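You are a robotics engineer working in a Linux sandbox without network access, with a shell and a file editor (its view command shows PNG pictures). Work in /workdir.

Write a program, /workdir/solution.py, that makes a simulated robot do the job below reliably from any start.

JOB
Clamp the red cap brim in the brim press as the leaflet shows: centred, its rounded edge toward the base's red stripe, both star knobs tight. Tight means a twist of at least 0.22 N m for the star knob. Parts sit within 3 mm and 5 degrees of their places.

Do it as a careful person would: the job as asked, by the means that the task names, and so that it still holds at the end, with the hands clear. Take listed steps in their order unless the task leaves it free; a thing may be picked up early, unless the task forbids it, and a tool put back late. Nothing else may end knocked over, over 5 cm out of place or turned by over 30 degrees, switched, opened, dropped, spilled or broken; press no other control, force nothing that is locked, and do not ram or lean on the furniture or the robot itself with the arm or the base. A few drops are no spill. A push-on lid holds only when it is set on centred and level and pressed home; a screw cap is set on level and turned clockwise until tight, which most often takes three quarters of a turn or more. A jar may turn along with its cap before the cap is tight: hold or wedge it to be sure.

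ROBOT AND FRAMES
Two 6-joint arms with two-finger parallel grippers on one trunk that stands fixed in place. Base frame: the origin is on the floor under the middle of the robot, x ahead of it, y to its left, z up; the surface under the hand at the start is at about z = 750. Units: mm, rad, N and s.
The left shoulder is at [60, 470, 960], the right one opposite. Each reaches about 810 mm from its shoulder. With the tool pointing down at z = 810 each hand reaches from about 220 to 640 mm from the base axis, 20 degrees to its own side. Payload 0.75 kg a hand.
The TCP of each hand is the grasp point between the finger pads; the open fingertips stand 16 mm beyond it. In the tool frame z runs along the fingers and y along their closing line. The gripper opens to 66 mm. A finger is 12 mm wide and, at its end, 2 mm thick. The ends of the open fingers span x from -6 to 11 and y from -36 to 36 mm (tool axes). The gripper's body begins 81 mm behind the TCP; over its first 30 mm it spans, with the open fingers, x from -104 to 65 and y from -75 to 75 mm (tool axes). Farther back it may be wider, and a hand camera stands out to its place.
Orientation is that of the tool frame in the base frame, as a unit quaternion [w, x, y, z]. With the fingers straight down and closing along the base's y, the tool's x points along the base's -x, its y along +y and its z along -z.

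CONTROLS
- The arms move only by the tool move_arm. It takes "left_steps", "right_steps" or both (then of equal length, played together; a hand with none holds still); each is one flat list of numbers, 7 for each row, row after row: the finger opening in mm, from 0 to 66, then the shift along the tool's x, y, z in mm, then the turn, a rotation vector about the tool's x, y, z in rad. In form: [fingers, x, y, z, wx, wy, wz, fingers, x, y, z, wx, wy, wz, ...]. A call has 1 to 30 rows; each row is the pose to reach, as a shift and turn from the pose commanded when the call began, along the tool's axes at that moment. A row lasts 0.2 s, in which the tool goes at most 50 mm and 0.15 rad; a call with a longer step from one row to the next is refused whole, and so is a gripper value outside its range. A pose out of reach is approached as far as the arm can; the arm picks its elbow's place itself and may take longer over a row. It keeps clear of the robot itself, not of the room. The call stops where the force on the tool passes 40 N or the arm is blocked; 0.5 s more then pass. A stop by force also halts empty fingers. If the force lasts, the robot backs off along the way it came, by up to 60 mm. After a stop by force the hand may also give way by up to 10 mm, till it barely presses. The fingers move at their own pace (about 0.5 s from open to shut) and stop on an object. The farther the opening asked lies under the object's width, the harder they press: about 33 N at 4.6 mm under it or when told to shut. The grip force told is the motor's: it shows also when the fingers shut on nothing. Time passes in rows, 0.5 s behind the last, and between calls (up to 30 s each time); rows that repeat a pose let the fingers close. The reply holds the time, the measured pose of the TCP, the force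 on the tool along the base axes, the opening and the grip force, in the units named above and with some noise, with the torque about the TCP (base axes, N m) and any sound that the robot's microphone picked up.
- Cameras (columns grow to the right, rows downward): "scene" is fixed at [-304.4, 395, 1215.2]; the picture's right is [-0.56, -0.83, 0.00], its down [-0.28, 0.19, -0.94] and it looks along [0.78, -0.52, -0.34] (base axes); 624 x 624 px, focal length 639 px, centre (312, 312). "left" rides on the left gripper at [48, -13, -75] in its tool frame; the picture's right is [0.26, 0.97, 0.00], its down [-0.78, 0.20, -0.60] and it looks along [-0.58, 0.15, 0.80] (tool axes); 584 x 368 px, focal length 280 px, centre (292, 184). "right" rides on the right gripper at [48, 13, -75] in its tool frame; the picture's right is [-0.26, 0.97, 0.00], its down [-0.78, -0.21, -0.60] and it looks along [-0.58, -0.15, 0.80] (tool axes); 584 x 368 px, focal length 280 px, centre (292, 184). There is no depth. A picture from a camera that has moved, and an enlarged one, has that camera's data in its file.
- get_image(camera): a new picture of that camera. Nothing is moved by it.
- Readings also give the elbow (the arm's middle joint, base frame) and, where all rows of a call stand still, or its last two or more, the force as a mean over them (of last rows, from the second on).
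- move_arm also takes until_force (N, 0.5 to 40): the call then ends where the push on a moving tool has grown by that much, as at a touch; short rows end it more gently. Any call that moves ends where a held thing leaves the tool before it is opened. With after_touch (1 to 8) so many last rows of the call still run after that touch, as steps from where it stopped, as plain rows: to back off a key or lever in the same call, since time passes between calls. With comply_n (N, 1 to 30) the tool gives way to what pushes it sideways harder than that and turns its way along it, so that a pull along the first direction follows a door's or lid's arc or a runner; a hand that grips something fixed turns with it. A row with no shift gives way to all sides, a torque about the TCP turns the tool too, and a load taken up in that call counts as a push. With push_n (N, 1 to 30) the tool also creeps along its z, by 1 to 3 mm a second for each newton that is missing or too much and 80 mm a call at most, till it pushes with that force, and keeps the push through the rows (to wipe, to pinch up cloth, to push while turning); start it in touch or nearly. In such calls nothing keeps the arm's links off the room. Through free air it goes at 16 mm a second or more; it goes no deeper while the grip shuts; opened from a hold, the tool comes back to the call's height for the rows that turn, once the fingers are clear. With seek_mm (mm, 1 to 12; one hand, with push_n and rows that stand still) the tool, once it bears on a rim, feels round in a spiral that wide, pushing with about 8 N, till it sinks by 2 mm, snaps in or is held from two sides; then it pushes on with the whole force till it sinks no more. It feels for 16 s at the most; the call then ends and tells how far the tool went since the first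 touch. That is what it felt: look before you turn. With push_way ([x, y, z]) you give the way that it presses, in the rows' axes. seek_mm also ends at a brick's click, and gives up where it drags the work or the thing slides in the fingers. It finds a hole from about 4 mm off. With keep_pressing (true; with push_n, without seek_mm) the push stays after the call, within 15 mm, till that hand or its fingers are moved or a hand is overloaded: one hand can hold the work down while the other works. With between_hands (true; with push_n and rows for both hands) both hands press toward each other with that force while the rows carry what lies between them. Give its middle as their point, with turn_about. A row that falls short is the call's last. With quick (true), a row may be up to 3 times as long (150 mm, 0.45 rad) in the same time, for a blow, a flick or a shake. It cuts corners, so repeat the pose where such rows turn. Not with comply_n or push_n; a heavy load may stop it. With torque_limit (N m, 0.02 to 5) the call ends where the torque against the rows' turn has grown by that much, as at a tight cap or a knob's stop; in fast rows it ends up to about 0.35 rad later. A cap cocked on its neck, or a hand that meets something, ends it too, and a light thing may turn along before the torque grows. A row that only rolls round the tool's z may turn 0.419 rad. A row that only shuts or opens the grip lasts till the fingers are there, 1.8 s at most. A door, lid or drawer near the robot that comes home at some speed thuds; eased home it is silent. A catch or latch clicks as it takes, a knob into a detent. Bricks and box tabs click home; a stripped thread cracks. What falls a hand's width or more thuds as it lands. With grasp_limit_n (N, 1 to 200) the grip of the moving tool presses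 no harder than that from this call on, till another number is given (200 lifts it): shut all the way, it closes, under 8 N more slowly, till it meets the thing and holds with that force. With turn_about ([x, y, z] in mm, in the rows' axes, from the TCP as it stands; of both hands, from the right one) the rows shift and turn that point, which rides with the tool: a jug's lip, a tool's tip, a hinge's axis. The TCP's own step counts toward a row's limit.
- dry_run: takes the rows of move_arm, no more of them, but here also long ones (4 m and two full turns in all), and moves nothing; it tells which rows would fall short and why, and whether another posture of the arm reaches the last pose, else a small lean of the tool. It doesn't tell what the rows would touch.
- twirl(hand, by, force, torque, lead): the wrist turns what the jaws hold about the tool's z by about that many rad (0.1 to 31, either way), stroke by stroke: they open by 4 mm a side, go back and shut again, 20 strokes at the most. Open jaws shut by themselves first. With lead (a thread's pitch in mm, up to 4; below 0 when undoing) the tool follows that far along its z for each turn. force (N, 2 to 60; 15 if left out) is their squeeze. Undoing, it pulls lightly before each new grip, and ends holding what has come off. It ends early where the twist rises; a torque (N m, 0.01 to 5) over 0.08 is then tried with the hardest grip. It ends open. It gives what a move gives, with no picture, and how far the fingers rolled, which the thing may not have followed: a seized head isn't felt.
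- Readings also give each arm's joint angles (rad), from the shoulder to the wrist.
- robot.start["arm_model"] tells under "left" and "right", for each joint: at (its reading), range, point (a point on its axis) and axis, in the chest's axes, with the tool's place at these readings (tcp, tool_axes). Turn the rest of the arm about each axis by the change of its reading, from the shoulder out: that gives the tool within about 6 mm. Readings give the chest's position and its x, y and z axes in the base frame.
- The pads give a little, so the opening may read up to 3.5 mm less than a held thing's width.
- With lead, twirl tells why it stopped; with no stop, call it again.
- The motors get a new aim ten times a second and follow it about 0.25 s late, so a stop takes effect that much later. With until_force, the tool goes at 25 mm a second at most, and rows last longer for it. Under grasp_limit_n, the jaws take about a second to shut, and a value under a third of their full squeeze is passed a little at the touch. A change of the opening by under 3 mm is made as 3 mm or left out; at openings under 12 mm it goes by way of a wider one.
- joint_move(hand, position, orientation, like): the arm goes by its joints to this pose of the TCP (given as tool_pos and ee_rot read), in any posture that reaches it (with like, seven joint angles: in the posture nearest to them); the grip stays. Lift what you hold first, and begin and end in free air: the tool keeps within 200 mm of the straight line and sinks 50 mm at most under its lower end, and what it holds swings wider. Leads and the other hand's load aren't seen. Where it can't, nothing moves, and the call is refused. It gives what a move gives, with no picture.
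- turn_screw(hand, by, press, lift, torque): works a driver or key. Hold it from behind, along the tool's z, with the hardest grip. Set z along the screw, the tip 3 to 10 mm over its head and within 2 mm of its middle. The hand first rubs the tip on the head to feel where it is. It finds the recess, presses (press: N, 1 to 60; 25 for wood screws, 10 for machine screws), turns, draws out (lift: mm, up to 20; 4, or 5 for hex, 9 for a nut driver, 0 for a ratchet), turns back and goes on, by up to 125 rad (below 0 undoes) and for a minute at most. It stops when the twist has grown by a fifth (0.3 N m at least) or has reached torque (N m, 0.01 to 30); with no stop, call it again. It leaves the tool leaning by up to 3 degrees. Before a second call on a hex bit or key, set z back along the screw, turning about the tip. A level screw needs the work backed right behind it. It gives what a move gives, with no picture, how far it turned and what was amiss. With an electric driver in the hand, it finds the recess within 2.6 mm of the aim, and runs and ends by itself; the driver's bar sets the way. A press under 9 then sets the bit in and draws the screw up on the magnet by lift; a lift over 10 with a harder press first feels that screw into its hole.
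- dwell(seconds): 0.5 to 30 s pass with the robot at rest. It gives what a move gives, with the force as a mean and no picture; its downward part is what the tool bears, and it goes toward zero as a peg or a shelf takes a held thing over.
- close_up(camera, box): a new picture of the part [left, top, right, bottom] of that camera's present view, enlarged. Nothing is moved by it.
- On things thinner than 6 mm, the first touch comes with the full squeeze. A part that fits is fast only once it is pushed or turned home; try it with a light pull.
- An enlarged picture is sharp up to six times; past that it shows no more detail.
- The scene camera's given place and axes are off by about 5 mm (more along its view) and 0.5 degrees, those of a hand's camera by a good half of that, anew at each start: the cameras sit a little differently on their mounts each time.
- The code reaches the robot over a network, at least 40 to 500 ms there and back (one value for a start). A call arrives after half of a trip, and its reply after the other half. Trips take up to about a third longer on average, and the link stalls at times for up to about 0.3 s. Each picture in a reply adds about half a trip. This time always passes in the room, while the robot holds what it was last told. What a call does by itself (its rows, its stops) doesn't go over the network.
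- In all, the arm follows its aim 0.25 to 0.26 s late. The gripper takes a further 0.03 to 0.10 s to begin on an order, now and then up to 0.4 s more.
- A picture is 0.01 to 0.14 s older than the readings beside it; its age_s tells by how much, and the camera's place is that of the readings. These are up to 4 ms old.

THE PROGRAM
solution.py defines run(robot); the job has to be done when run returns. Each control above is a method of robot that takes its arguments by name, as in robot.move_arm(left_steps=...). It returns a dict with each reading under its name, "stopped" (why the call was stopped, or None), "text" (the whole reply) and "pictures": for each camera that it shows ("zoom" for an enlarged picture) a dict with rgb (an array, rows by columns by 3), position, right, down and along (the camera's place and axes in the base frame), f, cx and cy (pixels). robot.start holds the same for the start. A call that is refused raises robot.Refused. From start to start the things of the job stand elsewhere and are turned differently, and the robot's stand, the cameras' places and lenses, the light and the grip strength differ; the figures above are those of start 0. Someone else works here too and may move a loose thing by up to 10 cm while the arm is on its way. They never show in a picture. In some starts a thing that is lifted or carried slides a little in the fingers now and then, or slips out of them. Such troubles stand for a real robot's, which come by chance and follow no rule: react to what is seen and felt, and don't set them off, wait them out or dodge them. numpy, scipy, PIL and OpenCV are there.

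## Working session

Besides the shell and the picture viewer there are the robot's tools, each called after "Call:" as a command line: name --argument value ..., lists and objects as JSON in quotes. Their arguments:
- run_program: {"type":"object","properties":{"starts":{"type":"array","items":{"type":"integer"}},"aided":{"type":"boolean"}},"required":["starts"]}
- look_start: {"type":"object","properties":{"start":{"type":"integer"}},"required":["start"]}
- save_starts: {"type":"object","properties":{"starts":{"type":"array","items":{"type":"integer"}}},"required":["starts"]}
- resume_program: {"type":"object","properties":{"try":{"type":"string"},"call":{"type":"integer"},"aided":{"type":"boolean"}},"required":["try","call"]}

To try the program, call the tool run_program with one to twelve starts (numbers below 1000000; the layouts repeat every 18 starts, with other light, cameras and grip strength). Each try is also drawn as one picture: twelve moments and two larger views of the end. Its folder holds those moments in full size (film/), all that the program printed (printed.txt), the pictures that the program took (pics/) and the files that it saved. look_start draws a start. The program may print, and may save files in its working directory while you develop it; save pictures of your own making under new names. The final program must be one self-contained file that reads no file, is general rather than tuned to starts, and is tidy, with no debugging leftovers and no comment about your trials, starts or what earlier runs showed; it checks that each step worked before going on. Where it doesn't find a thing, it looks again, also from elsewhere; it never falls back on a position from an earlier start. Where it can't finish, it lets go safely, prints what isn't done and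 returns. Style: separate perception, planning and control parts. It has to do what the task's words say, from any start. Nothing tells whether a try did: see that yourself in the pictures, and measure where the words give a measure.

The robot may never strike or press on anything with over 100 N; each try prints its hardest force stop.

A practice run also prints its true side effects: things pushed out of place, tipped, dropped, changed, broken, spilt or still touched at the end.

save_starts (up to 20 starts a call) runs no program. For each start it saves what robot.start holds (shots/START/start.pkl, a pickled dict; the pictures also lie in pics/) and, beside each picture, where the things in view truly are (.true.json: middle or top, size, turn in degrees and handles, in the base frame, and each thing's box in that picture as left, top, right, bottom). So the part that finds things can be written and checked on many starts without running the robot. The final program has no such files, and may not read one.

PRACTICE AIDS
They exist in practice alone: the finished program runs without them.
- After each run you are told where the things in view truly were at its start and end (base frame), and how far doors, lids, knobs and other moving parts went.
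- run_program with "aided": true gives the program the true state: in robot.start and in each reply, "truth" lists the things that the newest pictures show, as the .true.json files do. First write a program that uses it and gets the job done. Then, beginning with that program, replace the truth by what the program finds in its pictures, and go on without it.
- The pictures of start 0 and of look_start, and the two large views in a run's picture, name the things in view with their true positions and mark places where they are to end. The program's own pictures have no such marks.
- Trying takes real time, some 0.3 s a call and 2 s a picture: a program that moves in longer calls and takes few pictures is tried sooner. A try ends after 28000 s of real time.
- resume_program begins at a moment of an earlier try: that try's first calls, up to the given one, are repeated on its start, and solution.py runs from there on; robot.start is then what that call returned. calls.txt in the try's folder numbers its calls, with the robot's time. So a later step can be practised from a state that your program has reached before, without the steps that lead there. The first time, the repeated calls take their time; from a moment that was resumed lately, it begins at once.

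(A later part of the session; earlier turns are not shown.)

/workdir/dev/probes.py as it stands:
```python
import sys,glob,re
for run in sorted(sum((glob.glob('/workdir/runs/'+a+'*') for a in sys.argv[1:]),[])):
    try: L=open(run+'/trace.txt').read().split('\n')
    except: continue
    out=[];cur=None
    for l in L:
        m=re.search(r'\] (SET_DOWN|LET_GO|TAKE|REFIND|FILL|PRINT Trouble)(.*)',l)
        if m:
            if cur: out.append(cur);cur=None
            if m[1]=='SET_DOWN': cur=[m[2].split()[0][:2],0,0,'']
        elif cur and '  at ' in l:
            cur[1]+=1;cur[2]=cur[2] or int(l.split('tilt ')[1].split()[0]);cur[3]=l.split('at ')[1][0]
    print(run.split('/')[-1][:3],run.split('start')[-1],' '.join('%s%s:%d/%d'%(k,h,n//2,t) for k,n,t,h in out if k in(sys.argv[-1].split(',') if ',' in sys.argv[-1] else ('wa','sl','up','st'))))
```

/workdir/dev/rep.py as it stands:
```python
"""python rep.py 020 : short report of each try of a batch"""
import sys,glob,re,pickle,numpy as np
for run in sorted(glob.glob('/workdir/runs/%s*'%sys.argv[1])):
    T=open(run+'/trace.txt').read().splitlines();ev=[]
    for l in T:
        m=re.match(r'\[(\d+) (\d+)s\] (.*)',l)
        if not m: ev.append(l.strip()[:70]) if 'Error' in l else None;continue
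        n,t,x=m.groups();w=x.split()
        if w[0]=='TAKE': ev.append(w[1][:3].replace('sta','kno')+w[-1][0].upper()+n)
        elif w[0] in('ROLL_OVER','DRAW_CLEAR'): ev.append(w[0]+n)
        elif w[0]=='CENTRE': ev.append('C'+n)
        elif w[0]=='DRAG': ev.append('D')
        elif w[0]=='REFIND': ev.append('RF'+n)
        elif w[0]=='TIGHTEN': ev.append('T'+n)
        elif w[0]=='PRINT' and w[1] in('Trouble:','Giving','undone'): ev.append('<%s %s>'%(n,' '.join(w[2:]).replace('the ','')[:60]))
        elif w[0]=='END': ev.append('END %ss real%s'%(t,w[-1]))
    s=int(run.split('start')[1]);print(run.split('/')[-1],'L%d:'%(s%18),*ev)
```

```bash
cd /workdir && python dev/probes.py 039 lo,up,wa,sl && python dev/rep.py 039 && for s in 320 275; do echo == $s; awk '/SET_DOWN upper/,/LET_GO/' runs/039_start$s/trace.txt | cut -c1-170 | head -50; done
```

```text
039 273 lol:1/1 slr:1/7 sll:1/29 upr:6/22 war:1/1 wal:1/29
039 275 lol:1/1 slr:5/1 slr:0/1 slr:3/2 upr:2/29 war:1/1 war:2/1
039 276 lol:2/7 slr:1/0 slr:3/8 upr:8/17 war:4/1 war:2/1
039 320 lol:2/8 slr:2/15 slr:2/14 upr:3/17 war:2/14 war:1/1
039 73 lol:1/8 slr:1/7 slr:5/46 upr:3/17 war:2/2 war:1/2 war:1/29 war:1/1 war:1/31 war:1/3
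039 81 lol:1/17 slr:3/1 slr:1/1 upr:2/1 war:1/1 war:1/2
039_start273 L3: D RF53 D RF72 D RF92 D RF113 D RF133 lowL140 <147 left arm was stopped: stopped in row 6 (left hand): held thi> RF150 lowL157 briL183 <190 left arm was stopped: stopped in row 6 (left hand): held thi> <193 brim is not where it should be.> RF196 briL219 sleR239 sleL259 uppR282 wasR347 wasL365 <383 up: stop> <388 ['star knob', 'star knob']> END 824s real1351
039_start275 L5: D RF53 D RF77 lowL84 briL104 sleR124 sleR160 <170 press base is not where it should be.> RF171 uppR201 wasR235 wasR252 <276 up: stop> <281 ['star knob', 'star knob']> END 555s real1039
039_start276 L6: D RF55 lowL62 briL87 sleR108 sleR126 uppR154 wasR221 wasR251 <272 up: stop> <277 ['star knob', 'star knob']> END 585s real1105
039_start320 L14: D RF53 D <69 left arm was stopped: stopped in row 4 (left hand): arm was > D RF95 D RF115 D RF138 D RF159 lowL165 briL190 sleR210 sleR231 uppR255 wasR293 wasR316 <333 up: stop> <338 ['star knob', 'star knob']> END 674s real1187
039_start73 L1: D RF54 D RF77 lowL83 briL109 briL133 sleR152 sleR171 uppR210 C245 wasR258 wasR282 <298 washer has shifted in fingers.> wasR306 <322 washer has shifted in fingers.> wasR330 <347 up: stop> <352 ['star knob', 'star knob']> END 659s real1205
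039_start81 L9: D RF58 lowL65 briL91 sleR110 sleR135 C157 uppR170 C203 wasR218 wasR238 <255 up: stop> <260 ['star knob', 'star knob']> END 506s real885
== 320
[263 559s] SET_DOWN upper mould upper mould
[264 565s]   at right [395.9  -7.  884.1] miss [ 0.1  0.6 -0.1] tilt 0 F [0.9, 2.0, 0.9] op 39.5
[265 565s] see right 265 B96 uppe86 uppe88 brim100
[266 569s]   at left [239.8 234.5 919.3] miss [-0.2  2.4 -0.7] tilt 17 F [0.8, 0.9, 2.9] op 65.9
[267 569s] see left 267 pres79 lowe84 pres85 leaf100 B100 B62 uppe72 uppe71 lowe91 brim91 slee92 star83
[267 569s]   watch [ 0.3 -0.5 89.1] [0.03 0.05 0.41] -> [-1.8 -0.1 89.5] [ 0.33 -0.06  0.38]
[268 569s] see right 268 pres70 B81 uppe94
[269 569s] see left 269 pres79 lowe90 pres81 leaf100 B100 B72 uppe74 uppe74 lowe88 brim88 slee95 star87
[269 569s]   watch [-0.1  0.2 89.7] [0.65 0.34 0.22] -> [-1.2  0.2 89.9] [0.68 0.17 0.22]
[270 573s]   at right [394.   -6.8 861.9] miss [-0.5  0.  -0.1] tilt 0 F [1.7, 1.7, 0.7] op 39.5
[271 573s] see right 271 B96 uppe90 uppe90 brim100
[272 573s] see left 272 pres82 lowe86 pres82 leaf100 B100 B73 uppe82 uppe81 lowe84 brim80 slee93 star87
[272 573s]   watch [ 1.   0.5 69.3] [ 0.16  0.22 -0.12] -> [ 0.8  0.7 69.4] [ 0.28  0.17 -0.1 ]
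[273 577s]   at right [395.9  -8.1 862.1] miss [ 0.6 -1.   0.1] tilt 0 F [1.2, 2.0, 0.3] op 39.5
[274 577s] see right 274 B88 uppe91 uppe93 brim100
[275 577s] see left 275 pres81 lowe88 pres84 leaf98 B100 B66 uppe74 uppe74 lowe88 brim86 slee95 star85
[275 577s]   watch [-1.1 -0.2 69.1] [0.08 0.22 0.32] -> [-1.3 -0.1 69.2] [0.16 0.17 0.36]
[276 582s]   at right [393.2  -5.8 862.9] miss [-1.5  0.8  0.9] tilt 1 F [1.0, -0.3, 0.9] op 39.5
[277 582s] see right 277 B83 uppe90 uppe89 brim97
[278 582s] see left 278 pres82 lowe93 pres84 leaf100 B100 B64 uppe78 uppe77 lowe93 brim86 slee95 star94
[278 582s]   watch [ 2.6  0.7 69.4] [ 0.13 -0.01  0.19] -> [ 0.9  0.6 69.4] [-0.03 -0.15  0.22]
[279 586s]   at right [394.5  -7.  862.8] miss [-0.4 -0.4  0.7] tilt 1 F [-0.2, 0.9, 1.6] op 39.5
[280 586s] see right 280 B92 uppe83 uppe92 brim100
[281 586s] see left 281 pres81 lowe95 pres83 leaf100 B100 B69 uppe73 uppe71 lowe95 brim83 slee93 star88
[281 586s]   watch [ 1.9 -0.  69.4] [-0.24  0.47 -0.3 ] -> [-1.  -0.  69.6] [-0.32  0.13 -0.24]
[281 586s]   lined [ 0.7 -0.8 30.6] held [ 2.4  0.2 43.2] [-0.   -0.01 -1.  ]
[282 588s]   push right [394.4  -6.4 848.5] miss [-0.2  0.6  0.5] tilt 1 F [-2.0, -0.8, 1.1]
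[283 588s] see right 283 B91 uppe93 brim100
[284 588s] see left 284 pres86 lowe97 pres84 leaf96 B98 B66 uppe72 uppe72 lowe95 brim73 slee90 star91
[284 588s]   watch [ 1.8 -0.7 55.7] [-0.63  0.48 -0.21] -> [ 1.  -0.6 55.9] [-0.58  0.35 -0.22]
[285 591s]   at right [394.1  -6.7 834.7] miss [-1.1  0.6  0.7] tilt 0 F [-3.2, -3.0, 1.2] op 39.5
[285 591s] LET_GO upper mould upper mould
== 275
[209 435s] SET_DOWN upper mould upper mould
[210 439s]   at right [334.8 -27.2 886.5] miss [-1.3  1.8  2.8] tilt 0 F [0.9, 1.5, 1.6] op 39.3
[211 439s] see right 211 B66 uppe96 brim95 star94 star100
[213 448s]   at left [243.8 115.6 919. ] miss [ 3.8  3.  -1. ] tilt 29 F [0.5, -0.6, 3.2] op 65.5
[214 448s] see left 214 pres84 lowe77 pres84 B12 uppe93 lowe73 brim90 slee95
[214 448s]   watch [ 1.3 -0.4 89.2] [-0.01 -0.18  0.04] -> [ 2.8 -0.6 89.3] [-0.23 -0.1   0.02]
[215 448s] see right 215 B78 uppe94 brim92 star88 star97
[216 448s] see left 216 pres85 lowe77 pres80 B0 uppe95 lowe76 brim94 slee95
[216 448s]   watch [ 2.5 -0.7 89.6] [-0.17  0.02  0.02] -> [ 2.7 -0.8 89.5] [-0.33  0.04  0.03]
[217 452s]   at right [337.6 -28.8 864.5] miss [0.8 0.5 1.3] tilt 0 F [0.6, 2.0, 1.4] op 39.3
[218 452s] see right 218 B50 uppe92 brim90 star89 star100
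[219 452s] see left 219 pres95 lowe71 B64 B9 uppe96 lowe71 brim77 slee92 star87
[219 452s]   watch [-0.6 -0.9 70.4] [-0.07 -0.18 -0.12] -> [-0.5 -0.9 70.3] [-0.1  -0.15 -0.12]
[220 456s]   at right [336.3 -28.6 863.2] miss [0.2 1.  0.1] tilt 0 F [0.4, 0.6, 1.0] op 39.3
[221 456s] see right 221 B50 uppe92 brim97 star89 star100
[222 456s] see left 222 pres87 lowe80 pres87 B68 B0 uppe97 lowe82 brim68 slee89 star100
[222 456s]   watch [ 0.4 -0.6 69.2] [-0.05  0.04  0.34] -> [ 0.7 -0.6 69.2] [-0.08  0.02  0.35]
[222 456s]   lined [-0.5  0.8 30.2] held [ 5.1  0.9 43.8] [ 0.   -0.01 -1.  ]
[223 458s]   push right [336.2 -28.6 850.5] miss [-0.1  0.1  1.5] tilt 0 F [1.6, 1.6, 0.6]
[224 458s] see right 224 B42 B94 uppe94 brim97 star86 star100
[225 458s] see left 225 pres88 lowe52 pres88 B100 B0 uppe96 lowe55 brim85 slee100 star100
[225 458s]   watch [-0.1 -0.7 56.4] [-0.08  1.09  0.27] -> [-0.2 -0.7 56.3] [-0.08  1.13  0.28]
[226 461s]   at right [337.4 -29.2 835.9] miss [0.8 0.2 0.9] tilt 1 F [-0.6, 1.0, -0.1] op 39.3
[226 461s] LET_GO upper mould upper mould
```

```bash
cd /workdir; ls; ls runs | tail -15; wc -l src/*.py; awk 'length>120 {print FILENAME": "FNR}' src/*.py
```

```text
build.py
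dev
final_v1.py
final_v2.py
final_v3.py
mont.py
pics
runs
shots
solution.py
src
src_bak_ctx10
src_bak_ctx11
src_bak_ctx12
src_bak_ctx13
src_bak_ctx4
src_bak_ctx6
src_bak_ctx8
src_bak_ctx9
start0
v
037_start291
037_start292
037_start295
037_start298
037_start299
037_start302
037_start303
037_start314
037_start320
039_start273
039_start275
039_start276
039_start320
039_start73
039_start81
    43 src/00_head.py
   183 src/10_geometry.py
   131 src/20_shapes.py
   122 src/25_kinds.py
    51 src/28_colour.py
   386 src/30_vision.py
   201 src/35_world.py
   390 src/40_eyes.py
   471 src/50_planning.py
   144 src/60_control.py
   529 src/65_skills.py
   255 src/70_job.py
  2906 total
src/65_skills.py: 122
```

```bash
cd /workdir; cat src/65_skills.py
```

```text
# ======================================================================================
# Control: skills
# ======================================================================================

class Worker:
    """Looks about, takes up, sets down, drags and screws. One arm works, the other is parked or watches."""

    PARKS = {hand: shift(300, y, TABLE + 360) @ tool_down(0) for hand, y in zip(HANDS, (440, -440))}
    STROKE = (-1.8, 2.2)       # the wrist's roll at the start and at the end of a stroke
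    SEARCH = ((130, 0), (130, 0.05), (250, 0.05), (250, 0.1), (700, 0.18))   # radius, concession on the score
    TIGHT = 0.32               # N m beyond the friction of an idle stroke

    def __init__(self, robot):
        self.world = World(robot.start)
        self.link = Link(robot, self.world)
        self.eyes = Eyes(self.link, self.world)
        self.arms = self.link.arms
        self.reaches = {hand: Reach(self.world, hand) for hand in HANDS}
        self.blanks = {hand: self.eyes.view_of(hand, robot.start["pictures"][hand], robot.start) for hand in HANDS}
        self.busy, self.watcher, self.fenced = None, None, None

    def terrain(self, without=None):
        return Terrain(self.world, self.eyes.known, self.eyes.edge, without)

    # ---- getting about

    def begin(self):
        for hand, arm in self.arms.items():
            arm.jump(self.world.joints_for(hand, self.PARKS[hand]))

    def park(self):
        if self.busy:
            self.travel(self.busy, self.PARKS[self.busy])
            self.busy = None

    def travel(self, hand, goal):
        """Get the other arm out of the way, and go to a tool pose in free air."""
        if self.watcher:
            self.go(self.watcher, self.PARKS[self.watcher], self.fenced)
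            self.watcher = None
        if self.busy != hand:
            self.park()
        self.busy = hand
        self.go(hand, goal, self.terrain())

    def go(self, hand, goal, terrain):
        """Go up, across and down to a tool pose."""
        arm = self.arms[hand]
        if not arm.in_step:
            arm.jump(arm.aim)
        near = finger_points(max(arm.opening, arm.reading("opening")))
        if arm.held:
            near = np.vstack([near, carry(arm.held.local, arm.held.kind.surface[0][::2])])
        arm.follow(self.reaches[hand].route(goal, terrain, near))
        if norm(offset(arm.tool, goal)[:3]) > 15:
            arm.lose_step()
            raise Trouble(f"the {hand} arm fell short of its goal")

    def slide(self, hand, *goals, speed=12.0):
        """Go straight through these tool poses."""
        ends = (self.arms[hand].tool,) + goals
        self.arms[hand].follow(np.vstack([self.reaches[hand].line(*pair) for pair in zip(ends, goals)]), speed)

    def rise(self, hand, height):
        self.slide(hand, *self.reaches[hand].raised(self.arms[hand].tool, np.linspace(0, height, 3))[1:], speed=20)

    def back_off(self, opening):
        """After trouble: free the fingers from what they touch but should not hold, and get clear."""
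        if not self.busy:
            return
        arm = self.arms[self.busy]
        arm.in_step = False
        if not arm.held and arm.opening < opening:
            arm.relax()
            arm.open(opening)
        if arm.tool[2, 3] < TABLE + 170:
            self.rise(self.busy, min(TABLE + 190 - arm.tool[2, 3], 90))

    # ---- looking

    def tour(self, hand, points, need, count, close=False):
        """Pictures from several sides that cover these points according to need."""
        tools = self.reaches[hand].viewpoints(self.blanks[hand], points, need, count, self.terrain() if close else None)
        self.arms[hand].opening, views = WIDE_OPEN, []
        while tools:
            steps = np.abs(self.world.joints_for(hand, np.array(tools)) - self.arms[hand].q).max(1)
            self.travel(hand, tools.pop(steps.argmin()))
            views.append(self.eyes.look(hand))
        return views

    def free_hands(self, point):
        """The hands that hold nothing, the handier one for this point first."""
        return sorted((hand for hand in HANDS if not self.arms[hand].held),
                      key=lambda hand: norm(self.reaches[hand].shoulder - point) - 60 * (hand == self.busy))

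    def glance(self, hand, thing):
        """Take a picture from where the hand is. Gives whether the thing is in view; if so, it has to fit."""
        found = self.eyes.digest(self.eyes.look(hand), thing).get(thing)
        if found and not found.good:
            raise Lost(thing)
        return bool(found)

    def look_at(self, thing, count):
        """Measure a thing from several sides. Gives whether most pictures show it."""
        points = carry(self.world.pose(thing), thing.kind.surface[0][::8])
        views = self.tour(self.free_hands(points.mean(0))[0], points, np.ones(len(points)), count, close=True)
        fits = [self.eyes.digest(view, thing).get(thing) for view in views]
        return 2 * sum(found.good for found in fits if found) >= count

    def watch(self, thing, press):
        """Let the free hand look along what the other holds over the press; then it stays where it looks across it."""
        holder, world = thing.parent, self.world
        hand = next(hand for hand in HANDS if hand != holder)
        self.watcher, self.fenced, self.arms[hand].opening = hand, self.terrain(), WIDE_OPEN
        taken = [carry(world.pose(holder), BODY_POINTS), self.reaches[holder].shoulder]
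        self.fenced.fence_off(np.vstack(taken), self.reaches[hand].shoulder)
        points = np.vstack([carry(world.pose(part), part.kind.surface[0][::8]) for part in (thing, press)])
        for way in world.pose(thing)[:2, 1::-1].T:
            with suppress(Trouble):
                tool, = self.reaches[hand].viewpoints(self.blanks[hand], points, np.ones(len(points)), 1, self.fenced, way)
                self.go(hand, tool, self.fenced)
                self.look_on(thing, 3)

    def look_on(self, thing, doubt):
        """Take the watching hand's picture of a held thing, whose lengthwise place is this much in doubt."""
        self.world.loosen(thing, np.diag(np.square([doubt, 0, 0, 0, 0, 0])))
        self.eyes.digest(self.eyes.look(self.watcher))

    def search(self, kind, around, stages, without=None, guesses=(), views=()):
        """Find a thing, first near a point, then farther out. Gives its pose and the views.

        Each stage looks where the pictures so far show least, then closely at the best doubtful candidate.
        """
        eyes, views, examined = self.eyes, list(views), []

        def look(hand, points, need, count, close):
            for view in self.tour(hand, points, need, count, close):
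                eyes.digest(view, without=without)
                views.append(view)

        for radius, concession in stages:
            (x0, y0), (x1, y1) = area = area_round(around, radius)
            points = np.mgrid[x0:x1:14j, y0:y1:14j, TABLE + 20:TABLE + 21].reshape(3, -1).T
            for hand in self.free_hands(around)[:1 + (radius > 300)]:
                look(hand, points, 0.1 ** eyes.coverage(views, points), 3, radius < 300)
            for again in (True, False):
                found = eyes.candidates(kind, views, area, 1, without, [*guesses, *examined])
                fresh = [T for _, T in found if all(norm((T - other)[:3, 3]) > 30 for other in examined)]
                for score, T in found[:1]:
                    unmoved = without is not None and norm(kind.middle_at(T) - around) < 6
                    checked = not fresh or T is not fresh[0]
                    if score > kind.sure_score - max(concession * checked, 0.15 * unmoved):
                        return T, views
                if not (again and fresh):
                    break
                examined.append(fresh[0])
                points = carry(fresh[0], kind.surface[0][::8])
                look(self.free_hands(points[0])[0], points, np.ones(len(points)), 2, True)
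        raise Trouble(f"the {kind.name} is nowhere to be seen")

    def find(self, kind, views):
        """Search for a thing that these views did not show for sure. Gives them with the new ones."""
        T, more = self.search(kind, self.eyes.home(kind), self.SEARCH[2:], views=views)
        self.world.add(kind, *found_at(kind, T))
        self.review(more[len(views):])
        return more

    def refind(self, thing, guesses):
        """Search for a thing round the place where it was last; what sits on it is then measured anew."""
        world = self.world
        around = thing.kind.middle_at(world.pose(thing)) if thing.lost_at is None else thing.lost_at
        T, views = self.search(thing.kind, around, self.SEARCH, thing, guesses)
        world.put(thing, None, *found_at(thing.kind, T))
        thing.lost_at = around
        for part in world.things:
            if part.parent is thing:
                world.put(part, thing, *part.prior)
        self.review(views)

    def review(self, views):
        for view in views:
            self.eyes.digest(view)
        self.eyes.chart(views)

    # ---- taking up and setting down

    def approach(self, hand, thing, local, opening, distance):
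        """Bring the open fingers round a thing, with two looks on the way."""
        arm, world = self.arms[hand], self.world
        goal = world.pose(thing) @ local
        way = (self.reaches[hand].backed(goal, distance, self.terrain(thing), finger_points(opening)) - goal)[:3, 3]
        arm.opening = opening
        self.travel(hand, shift(*way) @ goal)
        for shares, slack in (((0.85, 0.45), 8), ((0.3, 0), 4.5)):
            world.loosen(thing, spread_of(thing.kind, thing.local, 0.7, 0.1, 0.002, 0.005))
            self.glance(hand, thing)
            goals = [shift(*share * way) @ world.pose(thing) @ local for share in shares]
            self.slide(hand, *goals)
            if (miss := norm(offset(arm.tool, goals[-1])[:3])) > slack:
                raise Trouble(f"the fingers came to rest {miss:.0f} mm from their place at the {thing.kind.name}")

    def grip(self, hand, kind):
        arm = self.arms[hand]
        arm.shut(kind.grip.force)
        if abs(arm.reading("opening") + 1.5 - kind.grip.width) > 4.5:
            raise Trouble(f"the fingers closed to {arm.reading('opening'):.0f} mm at the {kind.name}")

    def take(self, thing, hand, local):
        """Grip a thing with the tool at this pose in its axes, and lift it clear."""
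        self.approach(hand, thing, local, thing.kind.grip.opening, 90)
        T = inv(self.arms[hand].tool) @ self.world.pose(thing)
        self.grip(hand, thing.kind)
        T = gripped(thing.kind, T)
        self.world.put(thing, hand, T, slip_spread(thing.kind, T, 0.8, 0.6))
        self.rise(hand, 50)
        self.check_hold(thing)

    def feel(self, thing):
        """Whether a thing is still in the fingers; if not, it is taken to lie below them."""
        if thing.parent in HANDS and self.arms[thing.parent].reading("opening") < thing.kind.grip.width / 2 - 3:
            T = thing.kind.resting(0, 0, *self.arms[thing.parent].tool[:2, 3], TABLE)
            self.world.put(thing, None, T, spread_of(thing.kind, T, 1, 1, 0.01, 0.01))
        return thing.parent in HANDS

    def check_hold(self, thing):
        """Feel that the thing is still held and see how it lies in the fingers. Gives what the picture shows."""
        if not self.feel(thing):
            raise Lost(thing)
        view, before, trials = self.eyes.look(thing.parent), self.world.cov, []
        for slip in (0.3, 1.5, 4.5, 10):
            self.world.cov = before.copy()
            self.world.loosen(thing, slip_spread(thing.kind, thing.local, slip, 0.15 + slip / 10))
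            found = self.eyes.measure(view, thing)
            trials.append((found.merit - slip / 50, slip, self.world.cov))
            if found.match - slip / 60 > 0.85:
                break
        self.world.cov = max(trials)[2]
        seen = self.eyes.digest(view)
        if self.watcher:
            self.look_on(thing, 1.5)
        return seen

    def tool_over(self, seat, thing, height):
        """The tool pose that puts the held thing so high over a seat."""
        return shift(z=height) @ self.world.pose(seat.parent) @ seat.local @ inv(thing.local)

    def way_off(self, seat, thing):
        """How far a thing lies from a seat, along the room's axes."""
        return (self.world.pose(thing) - self.world.pose(seat.parent) @ seat.local)[:3, 3]

    def aim(self, thing, seat):
        """Look at the held thing and at the press under it."""
        seen = self.check_hold(thing)
        if seat.parent:
            press = [seen[part] for part in seen if part.kind in RIGID and seat.parent in (part, part.parent)]
            if sum(found.points for found in press) > 100 and all(found.match < 0.9 * found.enough for found in press):
                raise Lost(seat.parent)
            if thing not in seen or not seen[thing].good:
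                raise Trouble(f"the {thing.kind.name} is not seen in the fingers")

    def line_up(self, thing, seat):
        """Bring the held thing to rest just over a stud's tip, anew until it is seen to be in line."""
        arm, lead = self.arms[thing.parent], np.zeros(2)
        for _ in range(4):
            goals = [self.tool_over(seat, thing, seat.entry + height) for height in (19, 5)]
            self.slide(arm.hand, *shift(*lead) @ goals, speed=8)
            lead += 0.7 * (goals[-1] - arm.tool)[:2, 3]
            self.check_hold(thing)
            if norm(self.way_off(seat, thing)[:2]) < 0.9:
                return

    def enter(self, thing, seat):
        """Lower the held thing into a seat. Gives whether it went in."""
        hand, arm = thing.parent, self.arms[thing.parent]
        inside = max(seat.entry - 9, seat.drop - 2)
        if seat.on_stud:
            self.line_up(thing, seat)
            depth = self.way_off(seat, thing)[2] - (seat.entry - 9 if thing.kind is WASHER else inside)
            arm.carry_on(self.reaches[hand].line(arm.tool, shift(z=-depth) @ arm.tool), 8)
        else:
            self.slide(hand, *(self.tool_over(seat, thing, height) for height in (seat.entry + 14, inside)), speed=8)
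        if not seat.parent:
            return True
        self.world.loosen(seat.parent, spread_of(BASE, seat.parent.local, 0.6, 0.01, 1e-4, 0.005))
        if thing.kind is KNOB:
            return self.start_thread(thing, seat)
        caught = max((seat.entry + inside) / 2 + 1, 2.5)
        if self.way_off(seat, thing)[2] > caught:
            return False
        found = self.check_hold(thing).get(thing)
        tilt = np.arccos(min(abs(self.world.pose(thing)[2, 2]), 1))
        if (found and not found.good) or tilt > (0.25 if thing.kind.small else 0.06):
            return False
        if inside > seat.drop + 3 and self.way_off(seat, thing)[2] < caught:
            self.slide(hand, self.tool_over(seat, thing, seat.drop))
            caught = seat.drop + 4.5
        return self.way_off(seat, thing)[2] < caught and norm(self.way_off(seat, thing)[:2]) < 7

    def set_down(self, thing, seat):
        """Lower the held thing into a seat; where it catches, lift it, look, and try close beside."""
        hand = thing.parent
        self.travel(hand, self.tool_over(seat, thing, seat.entry + 25))
        if thing.kind in RIGID and seat.parent:   # a mould hides the press from the camera of the hand that holds it
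            self.check_hold(thing)
            self.watch(thing, seat.parent)
        holds, (most_shift, most_turn) = [], {WASHER: (3, 0.3), UPPER: (12, 0.15)}.get(thing.kind, (np.inf, np.inf))
        for probe in seat.probes():
            self.aim(thing, seat)
            holds.append(thing.local)
            slip = offset(holds[0], holds[-1])
            if norm(slip[:3]) > most_shift or norm(slip[3:5]) > most_turn:
                raise Trouble(f"the {thing.kind.name} has shifted in the fingers")
            if self.enter(thing, probe):
                return
            self.rise(hand, 25 + seat.entry - self.way_off(seat, thing)[2])
        raise Trouble(f"the {thing.kind.name} catches on its way down")

    def let_go(self, thing, seat):
        """Open the fingers, rise, and see that the thing has stayed. A stud leaves it little play."""
        hand, world = thing.parent, self.world
        local = inv(world.pose(seat.parent)) @ world.pose(thing)
        if thing.kind is not KNOB:
            local[2, 3] = seat.local[2, 3]
        if seat.on_stud:
            local[:2, 3] = seat.local[:2, 3]
        self.arms[hand].open(min(thing.kind.grip.width + 16, WIDE_OPEN))
        play = 0.5 if seat.on_stud else 1.5
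        world.put(thing, seat.parent, local, spread_of(thing.kind, local, play, 1.5, 0.04, 0.03))
        self.rise(hand, 45)
        with suppress(Lost):
            if self.glance(hand, thing):
                return
        if not self.look_at(thing, 2):
            raise Lost(thing)

    def centre(self, hand, local, seat, aside):
        """Close the fingers round a thing that lies so far aside in its seat, and so slide it toward the middle."""
        thing, arm, world = seat.thing, self.arms[hand], self.world
        place = inv(world.pose(seat.parent)) @ world.pose(thing) @ shift(y=-np.clip(aside, -2, 2))
        self.approach(hand, seat.parent, place @ local, thing.kind.grip.opening, 90)
        goal = world.pose(seat.parent) @ place @ local
        for _ in range(3):
            if abs(offset(goal, arm.tool)[1]) > 0.6:
                self.rise(hand, 30)
                self.slide(hand, goal, speed=8)
        self.grip(hand, thing.kind)
        arm.open(thing.kind.grip.opening)
        world.put(thing, seat.parent, place, spread_of(thing.kind, place, 0.7, 0.5, 0.01, 0.01))
        self.rise(hand, 45)

    def drop_off(self, hand):
        """As a last resort, lower what the hand holds until it touches, and let go."""
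        arm = self.arms[hand]
        goal = shift(z=TABLE + 15 - arm.tool[2, 3]) @ arm.tool
        with suppress(Trouble):
            path = self.reaches[hand].line(arm.tool, goal)
            arm.float_through(path, until_force=12)
        thing = arm.held
        self.world.put(thing, None, *found_at(thing.kind, self.world.pose(thing)))
        arm.open(WIDE_OPEN)
        self.rise(hand, 90)

    def roll_over(self, thing, hand, local, opening, tipped):
        """Take a mould that has fallen over, set it on an edge past its balance, and let it tip."""
        arm, world = self.arms[hand], self.world
        self.approach(hand, thing, local, opening, 90)
        T = inv(arm.tool) @ world.pose(thing)
        arm.shut(thing.kind.grip.force)
        world.put(thing, hand, T, slip_spread(thing.kind, T, 0.8, 0.6))
        self.rise(hand, 50)
        self.travel(hand, shift(z=25) @ tipped @ inv(T))
        self.slide(hand, tipped @ inv(T))
        world.put(thing, None, *found_at(thing.kind, tipped))
        arm.open(opening)
        self.slide(hand, shift(*-30 * unit(arm.tool[:2, 2]), 5) @ arm.tool, speed=30)
        self.rise(hand, 80)
        self.refind(thing, [])

    # ---- sliding things over the table

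    def draw_clear(self, thing, hand, local, step):
        """Pinch a thing that is hemmed in, and slide it out by this step."""
        arm, world = self.arms[hand], self.world
        self.approach(hand, thing, local, thing.kind.grip.opening, 90)
        arm.shut(thing.kind.grip.force)
        self.slide(hand, shift(*step, 3) @ arm.tool)
        world.put(thing, None, *found_at(thing.kind, shift(*step) @ world.pose(thing)))
        arm.open(thing.kind.grip.opening)
        self.rise(hand, 80)
        self.refind(thing, [thing.local])

    def haul(self, hand, step):
        """Pull the tool along against a load. The command leads by as much as the arm gives, mostly at the waist."""
        arm, reach, start = self.arms[hand], self.reaches[hand], self.arms[hand].tool
        swing = unit(np.cross(Z, start[:3, 3] - reach.shoulder))[:2]
        lead, gone, count = BasePlanner.LEAD * (swing @ unit(step)) * swing, np.zeros(2), np.ceil(norm(step) / 20)
        for share in np.minimum(np.arange(1, count + 4) / count, 1):
            goal = gone + lead + (share * step - gone) * (1 if share < 1 else 0.6)   # the base creeps on at the end
            arm.pull_to(reach.checked(self.world.joints_for(hand, shift(*goal) @ start)))
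            gone = (arm.tool - start)[:2, 3]
            if (step - gone) @ unit(step) < 6 or arm.reading("opening") < 3 or not arm.in_step:
                break
            lead = (goal - gone) / max(norm(goal - gone) / (2.5 * BasePlanner.LEAD), 1)
        arm.relax()

    def drag(self, base, hand, local, stud, step):
        """Draw the base along by a stud, then find where it has got to."""
        arm, world = self.arms[hand], self.world
        self.approach(hand, base, local, BasePlanner.OPENING, 120)
        arm.shut(200)
        start, state = arm.tool, state_of(world.pose(base))[None]
        try:
            self.haul(hand, step)
        finally:
            for _ in range(20):
                state = BasePlanner.drawn(state, stud, (arm.tool - start)[None, :2, 3] / 20)
            T = shift(*state[0, :2], TABLE) @ turn_z(state[0, 2])
            world.put(base, None, T, spread_of(BASE, T, 10, 0.2, 0.001, 0.1))
        arm.open(BasePlanner.OPENING)
        self.rise(hand, 80)
        self.refind(base, [base.local])

    # ---- the knobs

    def stroke(self, hand, seat, press=0.0):
        """Turn the tool clockwise about a stud, to the end of a stroke. Gives whether the twist rose before."""
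        arm = self.arms[hand]
        axis = shift(*(self.world.pose(seat.parent) @ seat.local)[:3, 3])
        angle = self.STROKE[1] - arm.q[5]
        turns = turn_z(-np.linspace(0, angle, 2 + int(abs(angle) / 0.14)))
        tools = shift(z=-press) @ axis @ turns @ inv(axis) @ arm.tool
        path = self.reaches[hand].checked(self.world.joints_for(hand, tools))
        arm.float_through(path[:1])
        try:
            arm.float_through(path[1:], torque_limit=0.12)
        except Stopped:
            arm.float_through(arm.q[None])
            return True
        return False

    def start_thread(self, knob, seat):
        """Give the knob its first turn on the stud's tip. Gives whether it then stands a light pull."""
        hand, arm = knob.parent, self.arms[knob.parent]
        roll = arm.q[5]
        if self.stroke(hand, seat, press=6):
            arm.roll(roll - 1 - arm.q[5], 0.14)
            raise Trouble("the star knob binds on its stud")
        start = arm.tool
        for height in (9, 14):
            self.slide(hand, shift(z=height) @ start, speed=8)
            if (arm.tool - start)[2, 3] < height - 5.5:
                arm.relax()
                return True
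        return False

    def draw_tight(self, hand, idle):
        """Turn on in small steps until the twist is well beyond that of an idle stroke."""
        arm = self.arms[hand]
        while arm.aim[5] < arm.model.high[5] - 0.15:
            arm.roll(0.05, 0.03)
            if arm.twist > idle + self.TIGHT:
                return True
        return False

    def knob_hold(self, hand, knob):
        """The strain, and the tool's pose in the knob's axes, of an upright hold at the start of a stroke."""
        holds = turn_z(np.arange(6) * WHOLE / 6) @ shift(z=KNOB.grip.station + 6) @ tool_down(0)
        tools = self.world.pose(knob) @ holds
        best = np.argmin(np.nan_to_num(np.abs(self.world.joints_for(hand, tools)[:, 5] - self.STROKE[0]), nan=9))
        return self.reaches[hand].strain(tools[best]), holds[best]

    def stand_on_stud(self, knob, seat, turned):
        """The knob is on its thread, so only its height and turn are in doubt; the base may have crept."""
        local = inv(self.world.pose(seat.parent)) @ self.world.pose(knob)
        local = shift(*seat.local[:2, 3], local[2, 3] - PITCH * turned / WHOLE) @ turn_z(heading(local[:3, 0]) - turned)
        self.world.put(knob, seat.parent, local, spread_of(KNOB, local, 0.3, 0.7, 0.002, 0.25))
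        self.world.loosen(seat.parent, spread_of(BASE, seat.parent.local, 1.5, 0.01, 1e-4, 0.012))

    def tighten(self, seat):
        """Screw the knob on this seat down, stroke by stroke, and draw it tight."""
        knob, world = seat.thing, self.world
        self.stand_on_stud(knob, seat, 0)
        hand = min(HANDS, key=lambda hand: self.knob_hold(hand, knob)[0] - 0.3 * (hand == self.busy))
        arm, idle = self.arms[hand], [0.14]
        self.approach(hand, knob, self.knob_hold(hand, knob)[1], KNOB.grip.opening, 60)
        for _ in range(16):
            self.grip(hand, KNOB)
            start = arm.q[5]
            if self.stroke(hand, seat):
                tight = self.draw_tight(hand, np.median(idle))
            else:
                tight, idle = False, idle + [arm.twist]
            self.stand_on_stud(knob, seat, arm.q[5] - start)
            arm.open(KNOB.grip.opening)
            if tight:
                self.rise(hand, 45)
                if self.way_off(seat, knob)[2] > 3.5:
                    raise Trouble("the star knob is stiff before it is down")
                return True
            arm.roll(self.STROKE[0] - arm.q[5], 0.4)
            self.eyes.digest(self.eyes.look(hand), knob)
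            goal = world.pose(knob) @ self.knob_hold(hand, knob)[1]
            if not arm.in_step:
                arm.jump(arm.aim)
            arm.roll(world.joints_for(hand, goal)[5] - arm.q[5], 0.4)
            if norm(offset(arm.tool, goal)[:3]) > 2:
                self.slide(hand, goal)
        raise Trouble("the star knob turns without getting tight")


def gripped(kind, T):
    """The pose in the tool of a thing at T once the fingers have centred it."""
    station = carry(T, np.array([[0, 0, kind.grip.station]]))[0]
    if kind.grip.spins == 2:
        turn = rot(np.cross(T[:3, 1], Y * np.sign(T[1, 1])))
    else:
        turn = rot(np.cross(T[:3, 2], unit(T[:3, 2] * (1, 0, 1))))
    return shift(*station * (1, 0, 1)) @ pose(turn, np.zeros(3)) @ shift(*-station) @ T


def slip_spread(kind, T, along, across):
    """The covariance of twist of a held thing that may have slid so far along and across the pads."""
    about = adjoint(inv(T) @ shift(*carry(T, np.array([[0, 0, kind.grip.station]]))[0]))
    pivot = 0.015 + along / (22 if kind is WASHER else 33)
    spread = about @ np.diag(np.square([along, across, along, across / 40, pivot, across / 40])) @ about.T
    spread[5, 5] += ({KNOB: 0.4, BRIM: 0.08}.get(kind, 0) * across) ** 2
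    return spread
```

```bash
cd /workdir; for s in 320 275; do echo "=== $s"; awk '/SET_DOWN upper/,/LET_GO/' runs/039_start$s/trace.txt | cut -c1-200 | head -60; done
```

```text
=== 320
[263 559s] SET_DOWN upper mould upper mould
[264 565s]   at right [395.9  -7.  884.1] miss [ 0.1  0.6 -0.1] tilt 0 F [0.9, 2.0, 0.9] op 39.5
[265 565s] see right 265 B96 uppe86 uppe88 brim100
[266 569s]   at left [239.8 234.5 919.3] miss [-0.2  2.4 -0.7] tilt 17 F [0.8, 0.9, 2.9] op 65.9
[267 569s] see left 267 pres79 lowe84 pres85 leaf100 B100 B62 uppe72 uppe71 lowe91 brim91 slee92 star83
[267 569s]   watch [ 0.3 -0.5 89.1] [0.03 0.05 0.41] -> [-1.8 -0.1 89.5] [ 0.33 -0.06  0.38]
[268 569s] see right 268 pres70 B81 uppe94
[269 569s] see left 269 pres79 lowe90 pres81 leaf100 B100 B72 uppe74 uppe74 lowe88 brim88 slee95 star87
[269 569s]   watch [-0.1  0.2 89.7] [0.65 0.34 0.22] -> [-1.2  0.2 89.9] [0.68 0.17 0.22]
[270 573s]   at right [394.   -6.8 861.9] miss [-0.5  0.  -0.1] tilt 0 F [1.7, 1.7, 0.7] op 39.5
[271 573s] see right 271 B96 uppe90 uppe90 brim100
[272 573s] see left 272 pres82 lowe86 pres82 leaf100 B100 B73 uppe82 uppe81 lowe84 brim80 slee93 star87
[272 573s]   watch [ 1.   0.5 69.3] [ 0.16  0.22 -0.12] -> [ 0.8  0.7 69.4] [ 0.28  0.17 -0.1 ]
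[273 577s]   at right [395.9  -8.1 862.1] miss [ 0.6 -1.   0.1] tilt 0 F [1.2, 2.0, 0.3] op 39.5
[274 577s] see right 274 B88 uppe91 uppe93 brim100
[275 577s] see left 275 pres81 lowe88 pres84 leaf98 B100 B66 uppe74 uppe74 lowe88 brim86 slee95 star85
[275 577s]   watch [-1.1 -0.2 69.1] [0.08 0.22 0.32] -> [-1.3 -0.1 69.2] [0.16 0.17 0.36]
[276 582s]   at right [393.2  -5.8 862.9] miss [-1.5  0.8  0.9] tilt 1 F [1.0, -0.3, 0.9] op 39.5
[277 582s] see right 277 B83 uppe90 uppe89 brim97
[278 582s] see left 278 pres82 lowe93 pres84 leaf100 B100 B64 uppe78 uppe77 lowe93 brim86 slee95 star94
[278 582s]   watch [ 2.6  0.7 69.4] [ 0.13 -0.01  0.19] -> [ 0.9  0.6 69.4] [-0.03 -0.15  0.22]
[279 586s]   at right [394.5  -7.  862.8] miss [-0.4 -0.4  0.7] tilt 1 F [-0.2, 0.9, 1.6] op 39.5
[280 586s] see right 280 B92 uppe83 uppe92 brim100
[281 586s] see left 281 pres81 lowe95 pres83 leaf100 B100 B69 uppe73 uppe71 lowe95 brim83 slee93 star88
[281 586s]   watch [ 1.9 -0.  69.4] [-0.24  0.47 -0.3 ] -> [-1.  -0.  69.6] [-0.32  0.13 -0.24]
[281 586s]   lined [ 0.7 -0.8 30.6] held [ 2.4  0.2 43.2] [-0.   -0.01 -1.  ]
[282 588s]   push right [394.4  -6.4 848.5] miss [-0.2  0.6  0.5] tilt 1 F [-2.0, -0.8, 1.1]
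[283 588s] see right 283 B91 uppe93 brim100
[284 588s] see left 284 pres86 lowe97 pres84 leaf96 B98 B66 uppe72 uppe72 lowe95 brim73 slee90 star91
[284 588s]   watch [ 1.8 -0.7 55.7] [-0.63  0.48 -0.21] -> [ 1.  -0.6 55.9] [-0.58  0.35 -0.22]
[285 591s]   at right [394.1  -6.7 834.7] miss [-1.1  0.6  0.7] tilt 0 F [-3.2, -3.0, 1.2] op 39.5
[285 591s] LET_GO upper mould upper mould
=== 275
[209 435s] SET_DOWN upper mould upper mould
[210 439s]   at right [334.8 -27.2 886.5] miss [-1.3  1.8  2.8] tilt 0 F [0.9, 1.5, 1.6] op 39.3
[211 439s] see right 211 B66 uppe96 brim95 star94 star100
[213 448s]   at left [243.8 115.6 919. ] miss [ 3.8  3.  -1. ] tilt 29 F [0.5, -0.6, 3.2] op 65.5
[214 448s] see left 214 pres84 lowe77 pres84 B12 uppe93 lowe73 brim90 slee95
[214 448s]   watch [ 1.3 -0.4 89.2] [-0.01 -0.18  0.04] -> [ 2.8 -0.6 89.3] [-0.23 -0.1   0.02]
[215 448s] see right 215 B78 uppe94 brim92 star88 star97
[216 448s] see left 216 pres85 lowe77 pres80 B0 uppe95 lowe76 brim94 slee95
[216 448s]   watch [ 2.5 -0.7 89.6] [-0.17  0.02  0.02] -> [ 2.7 -0.8 89.5] [-0.33  0.04  0.03]
[217 452s]   at right [337.6 -28.8 864.5] miss [0.8 0.5 1.3] tilt 0 F [0.6, 2.0, 1.4] op 39.3
[218 452s] see right 218 B50 uppe92 brim90 star89 star100
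[219 452s] see left 219 pres95 lowe71 B64 B9 uppe96 lowe71 brim77 slee92 star87
[219 452s]   watch [-0.6 -0.9 70.4] [-0.07 -0.18 -0.12] -> [-0.5 -0.9 70.3] [-0.1  -0.15 -0.12]
[220 456s]   at right [336.3 -28.6 863.2] miss [0.2 1.  0.1] tilt 0 F [0.4, 0.6, 1.0] op 39.3
[221 456s] see right 221 B50 uppe92 brim97 star89 star100
[222 456s] see left 222 pres87 lowe80 pres87 B68 B0 uppe97 lowe82 brim68 slee89 star100
[222 456s]   watch [ 0.4 -0.6 69.2] [-0.05  0.04  0.34] -> [ 0.7 -0.6 69.2] [-0.08  0.02  0.35]
[222 456s]   lined [-0.5  0.8 30.2] held [ 5.1  0.9 43.8] [ 0.   -0.01 -1.  ]
[223 458s]   push right [336.2 -28.6 850.5] miss [-0.1  0.1  1.5] tilt 0 F [1.6, 1.6, 0.6]
[224 458s] see right 224 B42 B94 uppe94 brim97 star86 star100
[225 458s] see left 225 pres88 lowe52 pres88 B100 B0 uppe96 lowe55 brim85 slee100 star100
[225 458s]   watch [-0.1 -0.7 56.4] [-0.08  1.09  0.27] -> [-0.2 -0.7 56.3] [-0.08  1.13  0.28]
[226 461s]   at right [337.4 -29.2 835.9] miss [0.8 0.2 0.9] tilt 1 F [-0.6, 1.0, -0.1] op 39.3
[226 461s] LET_GO upper mould upper mould
```

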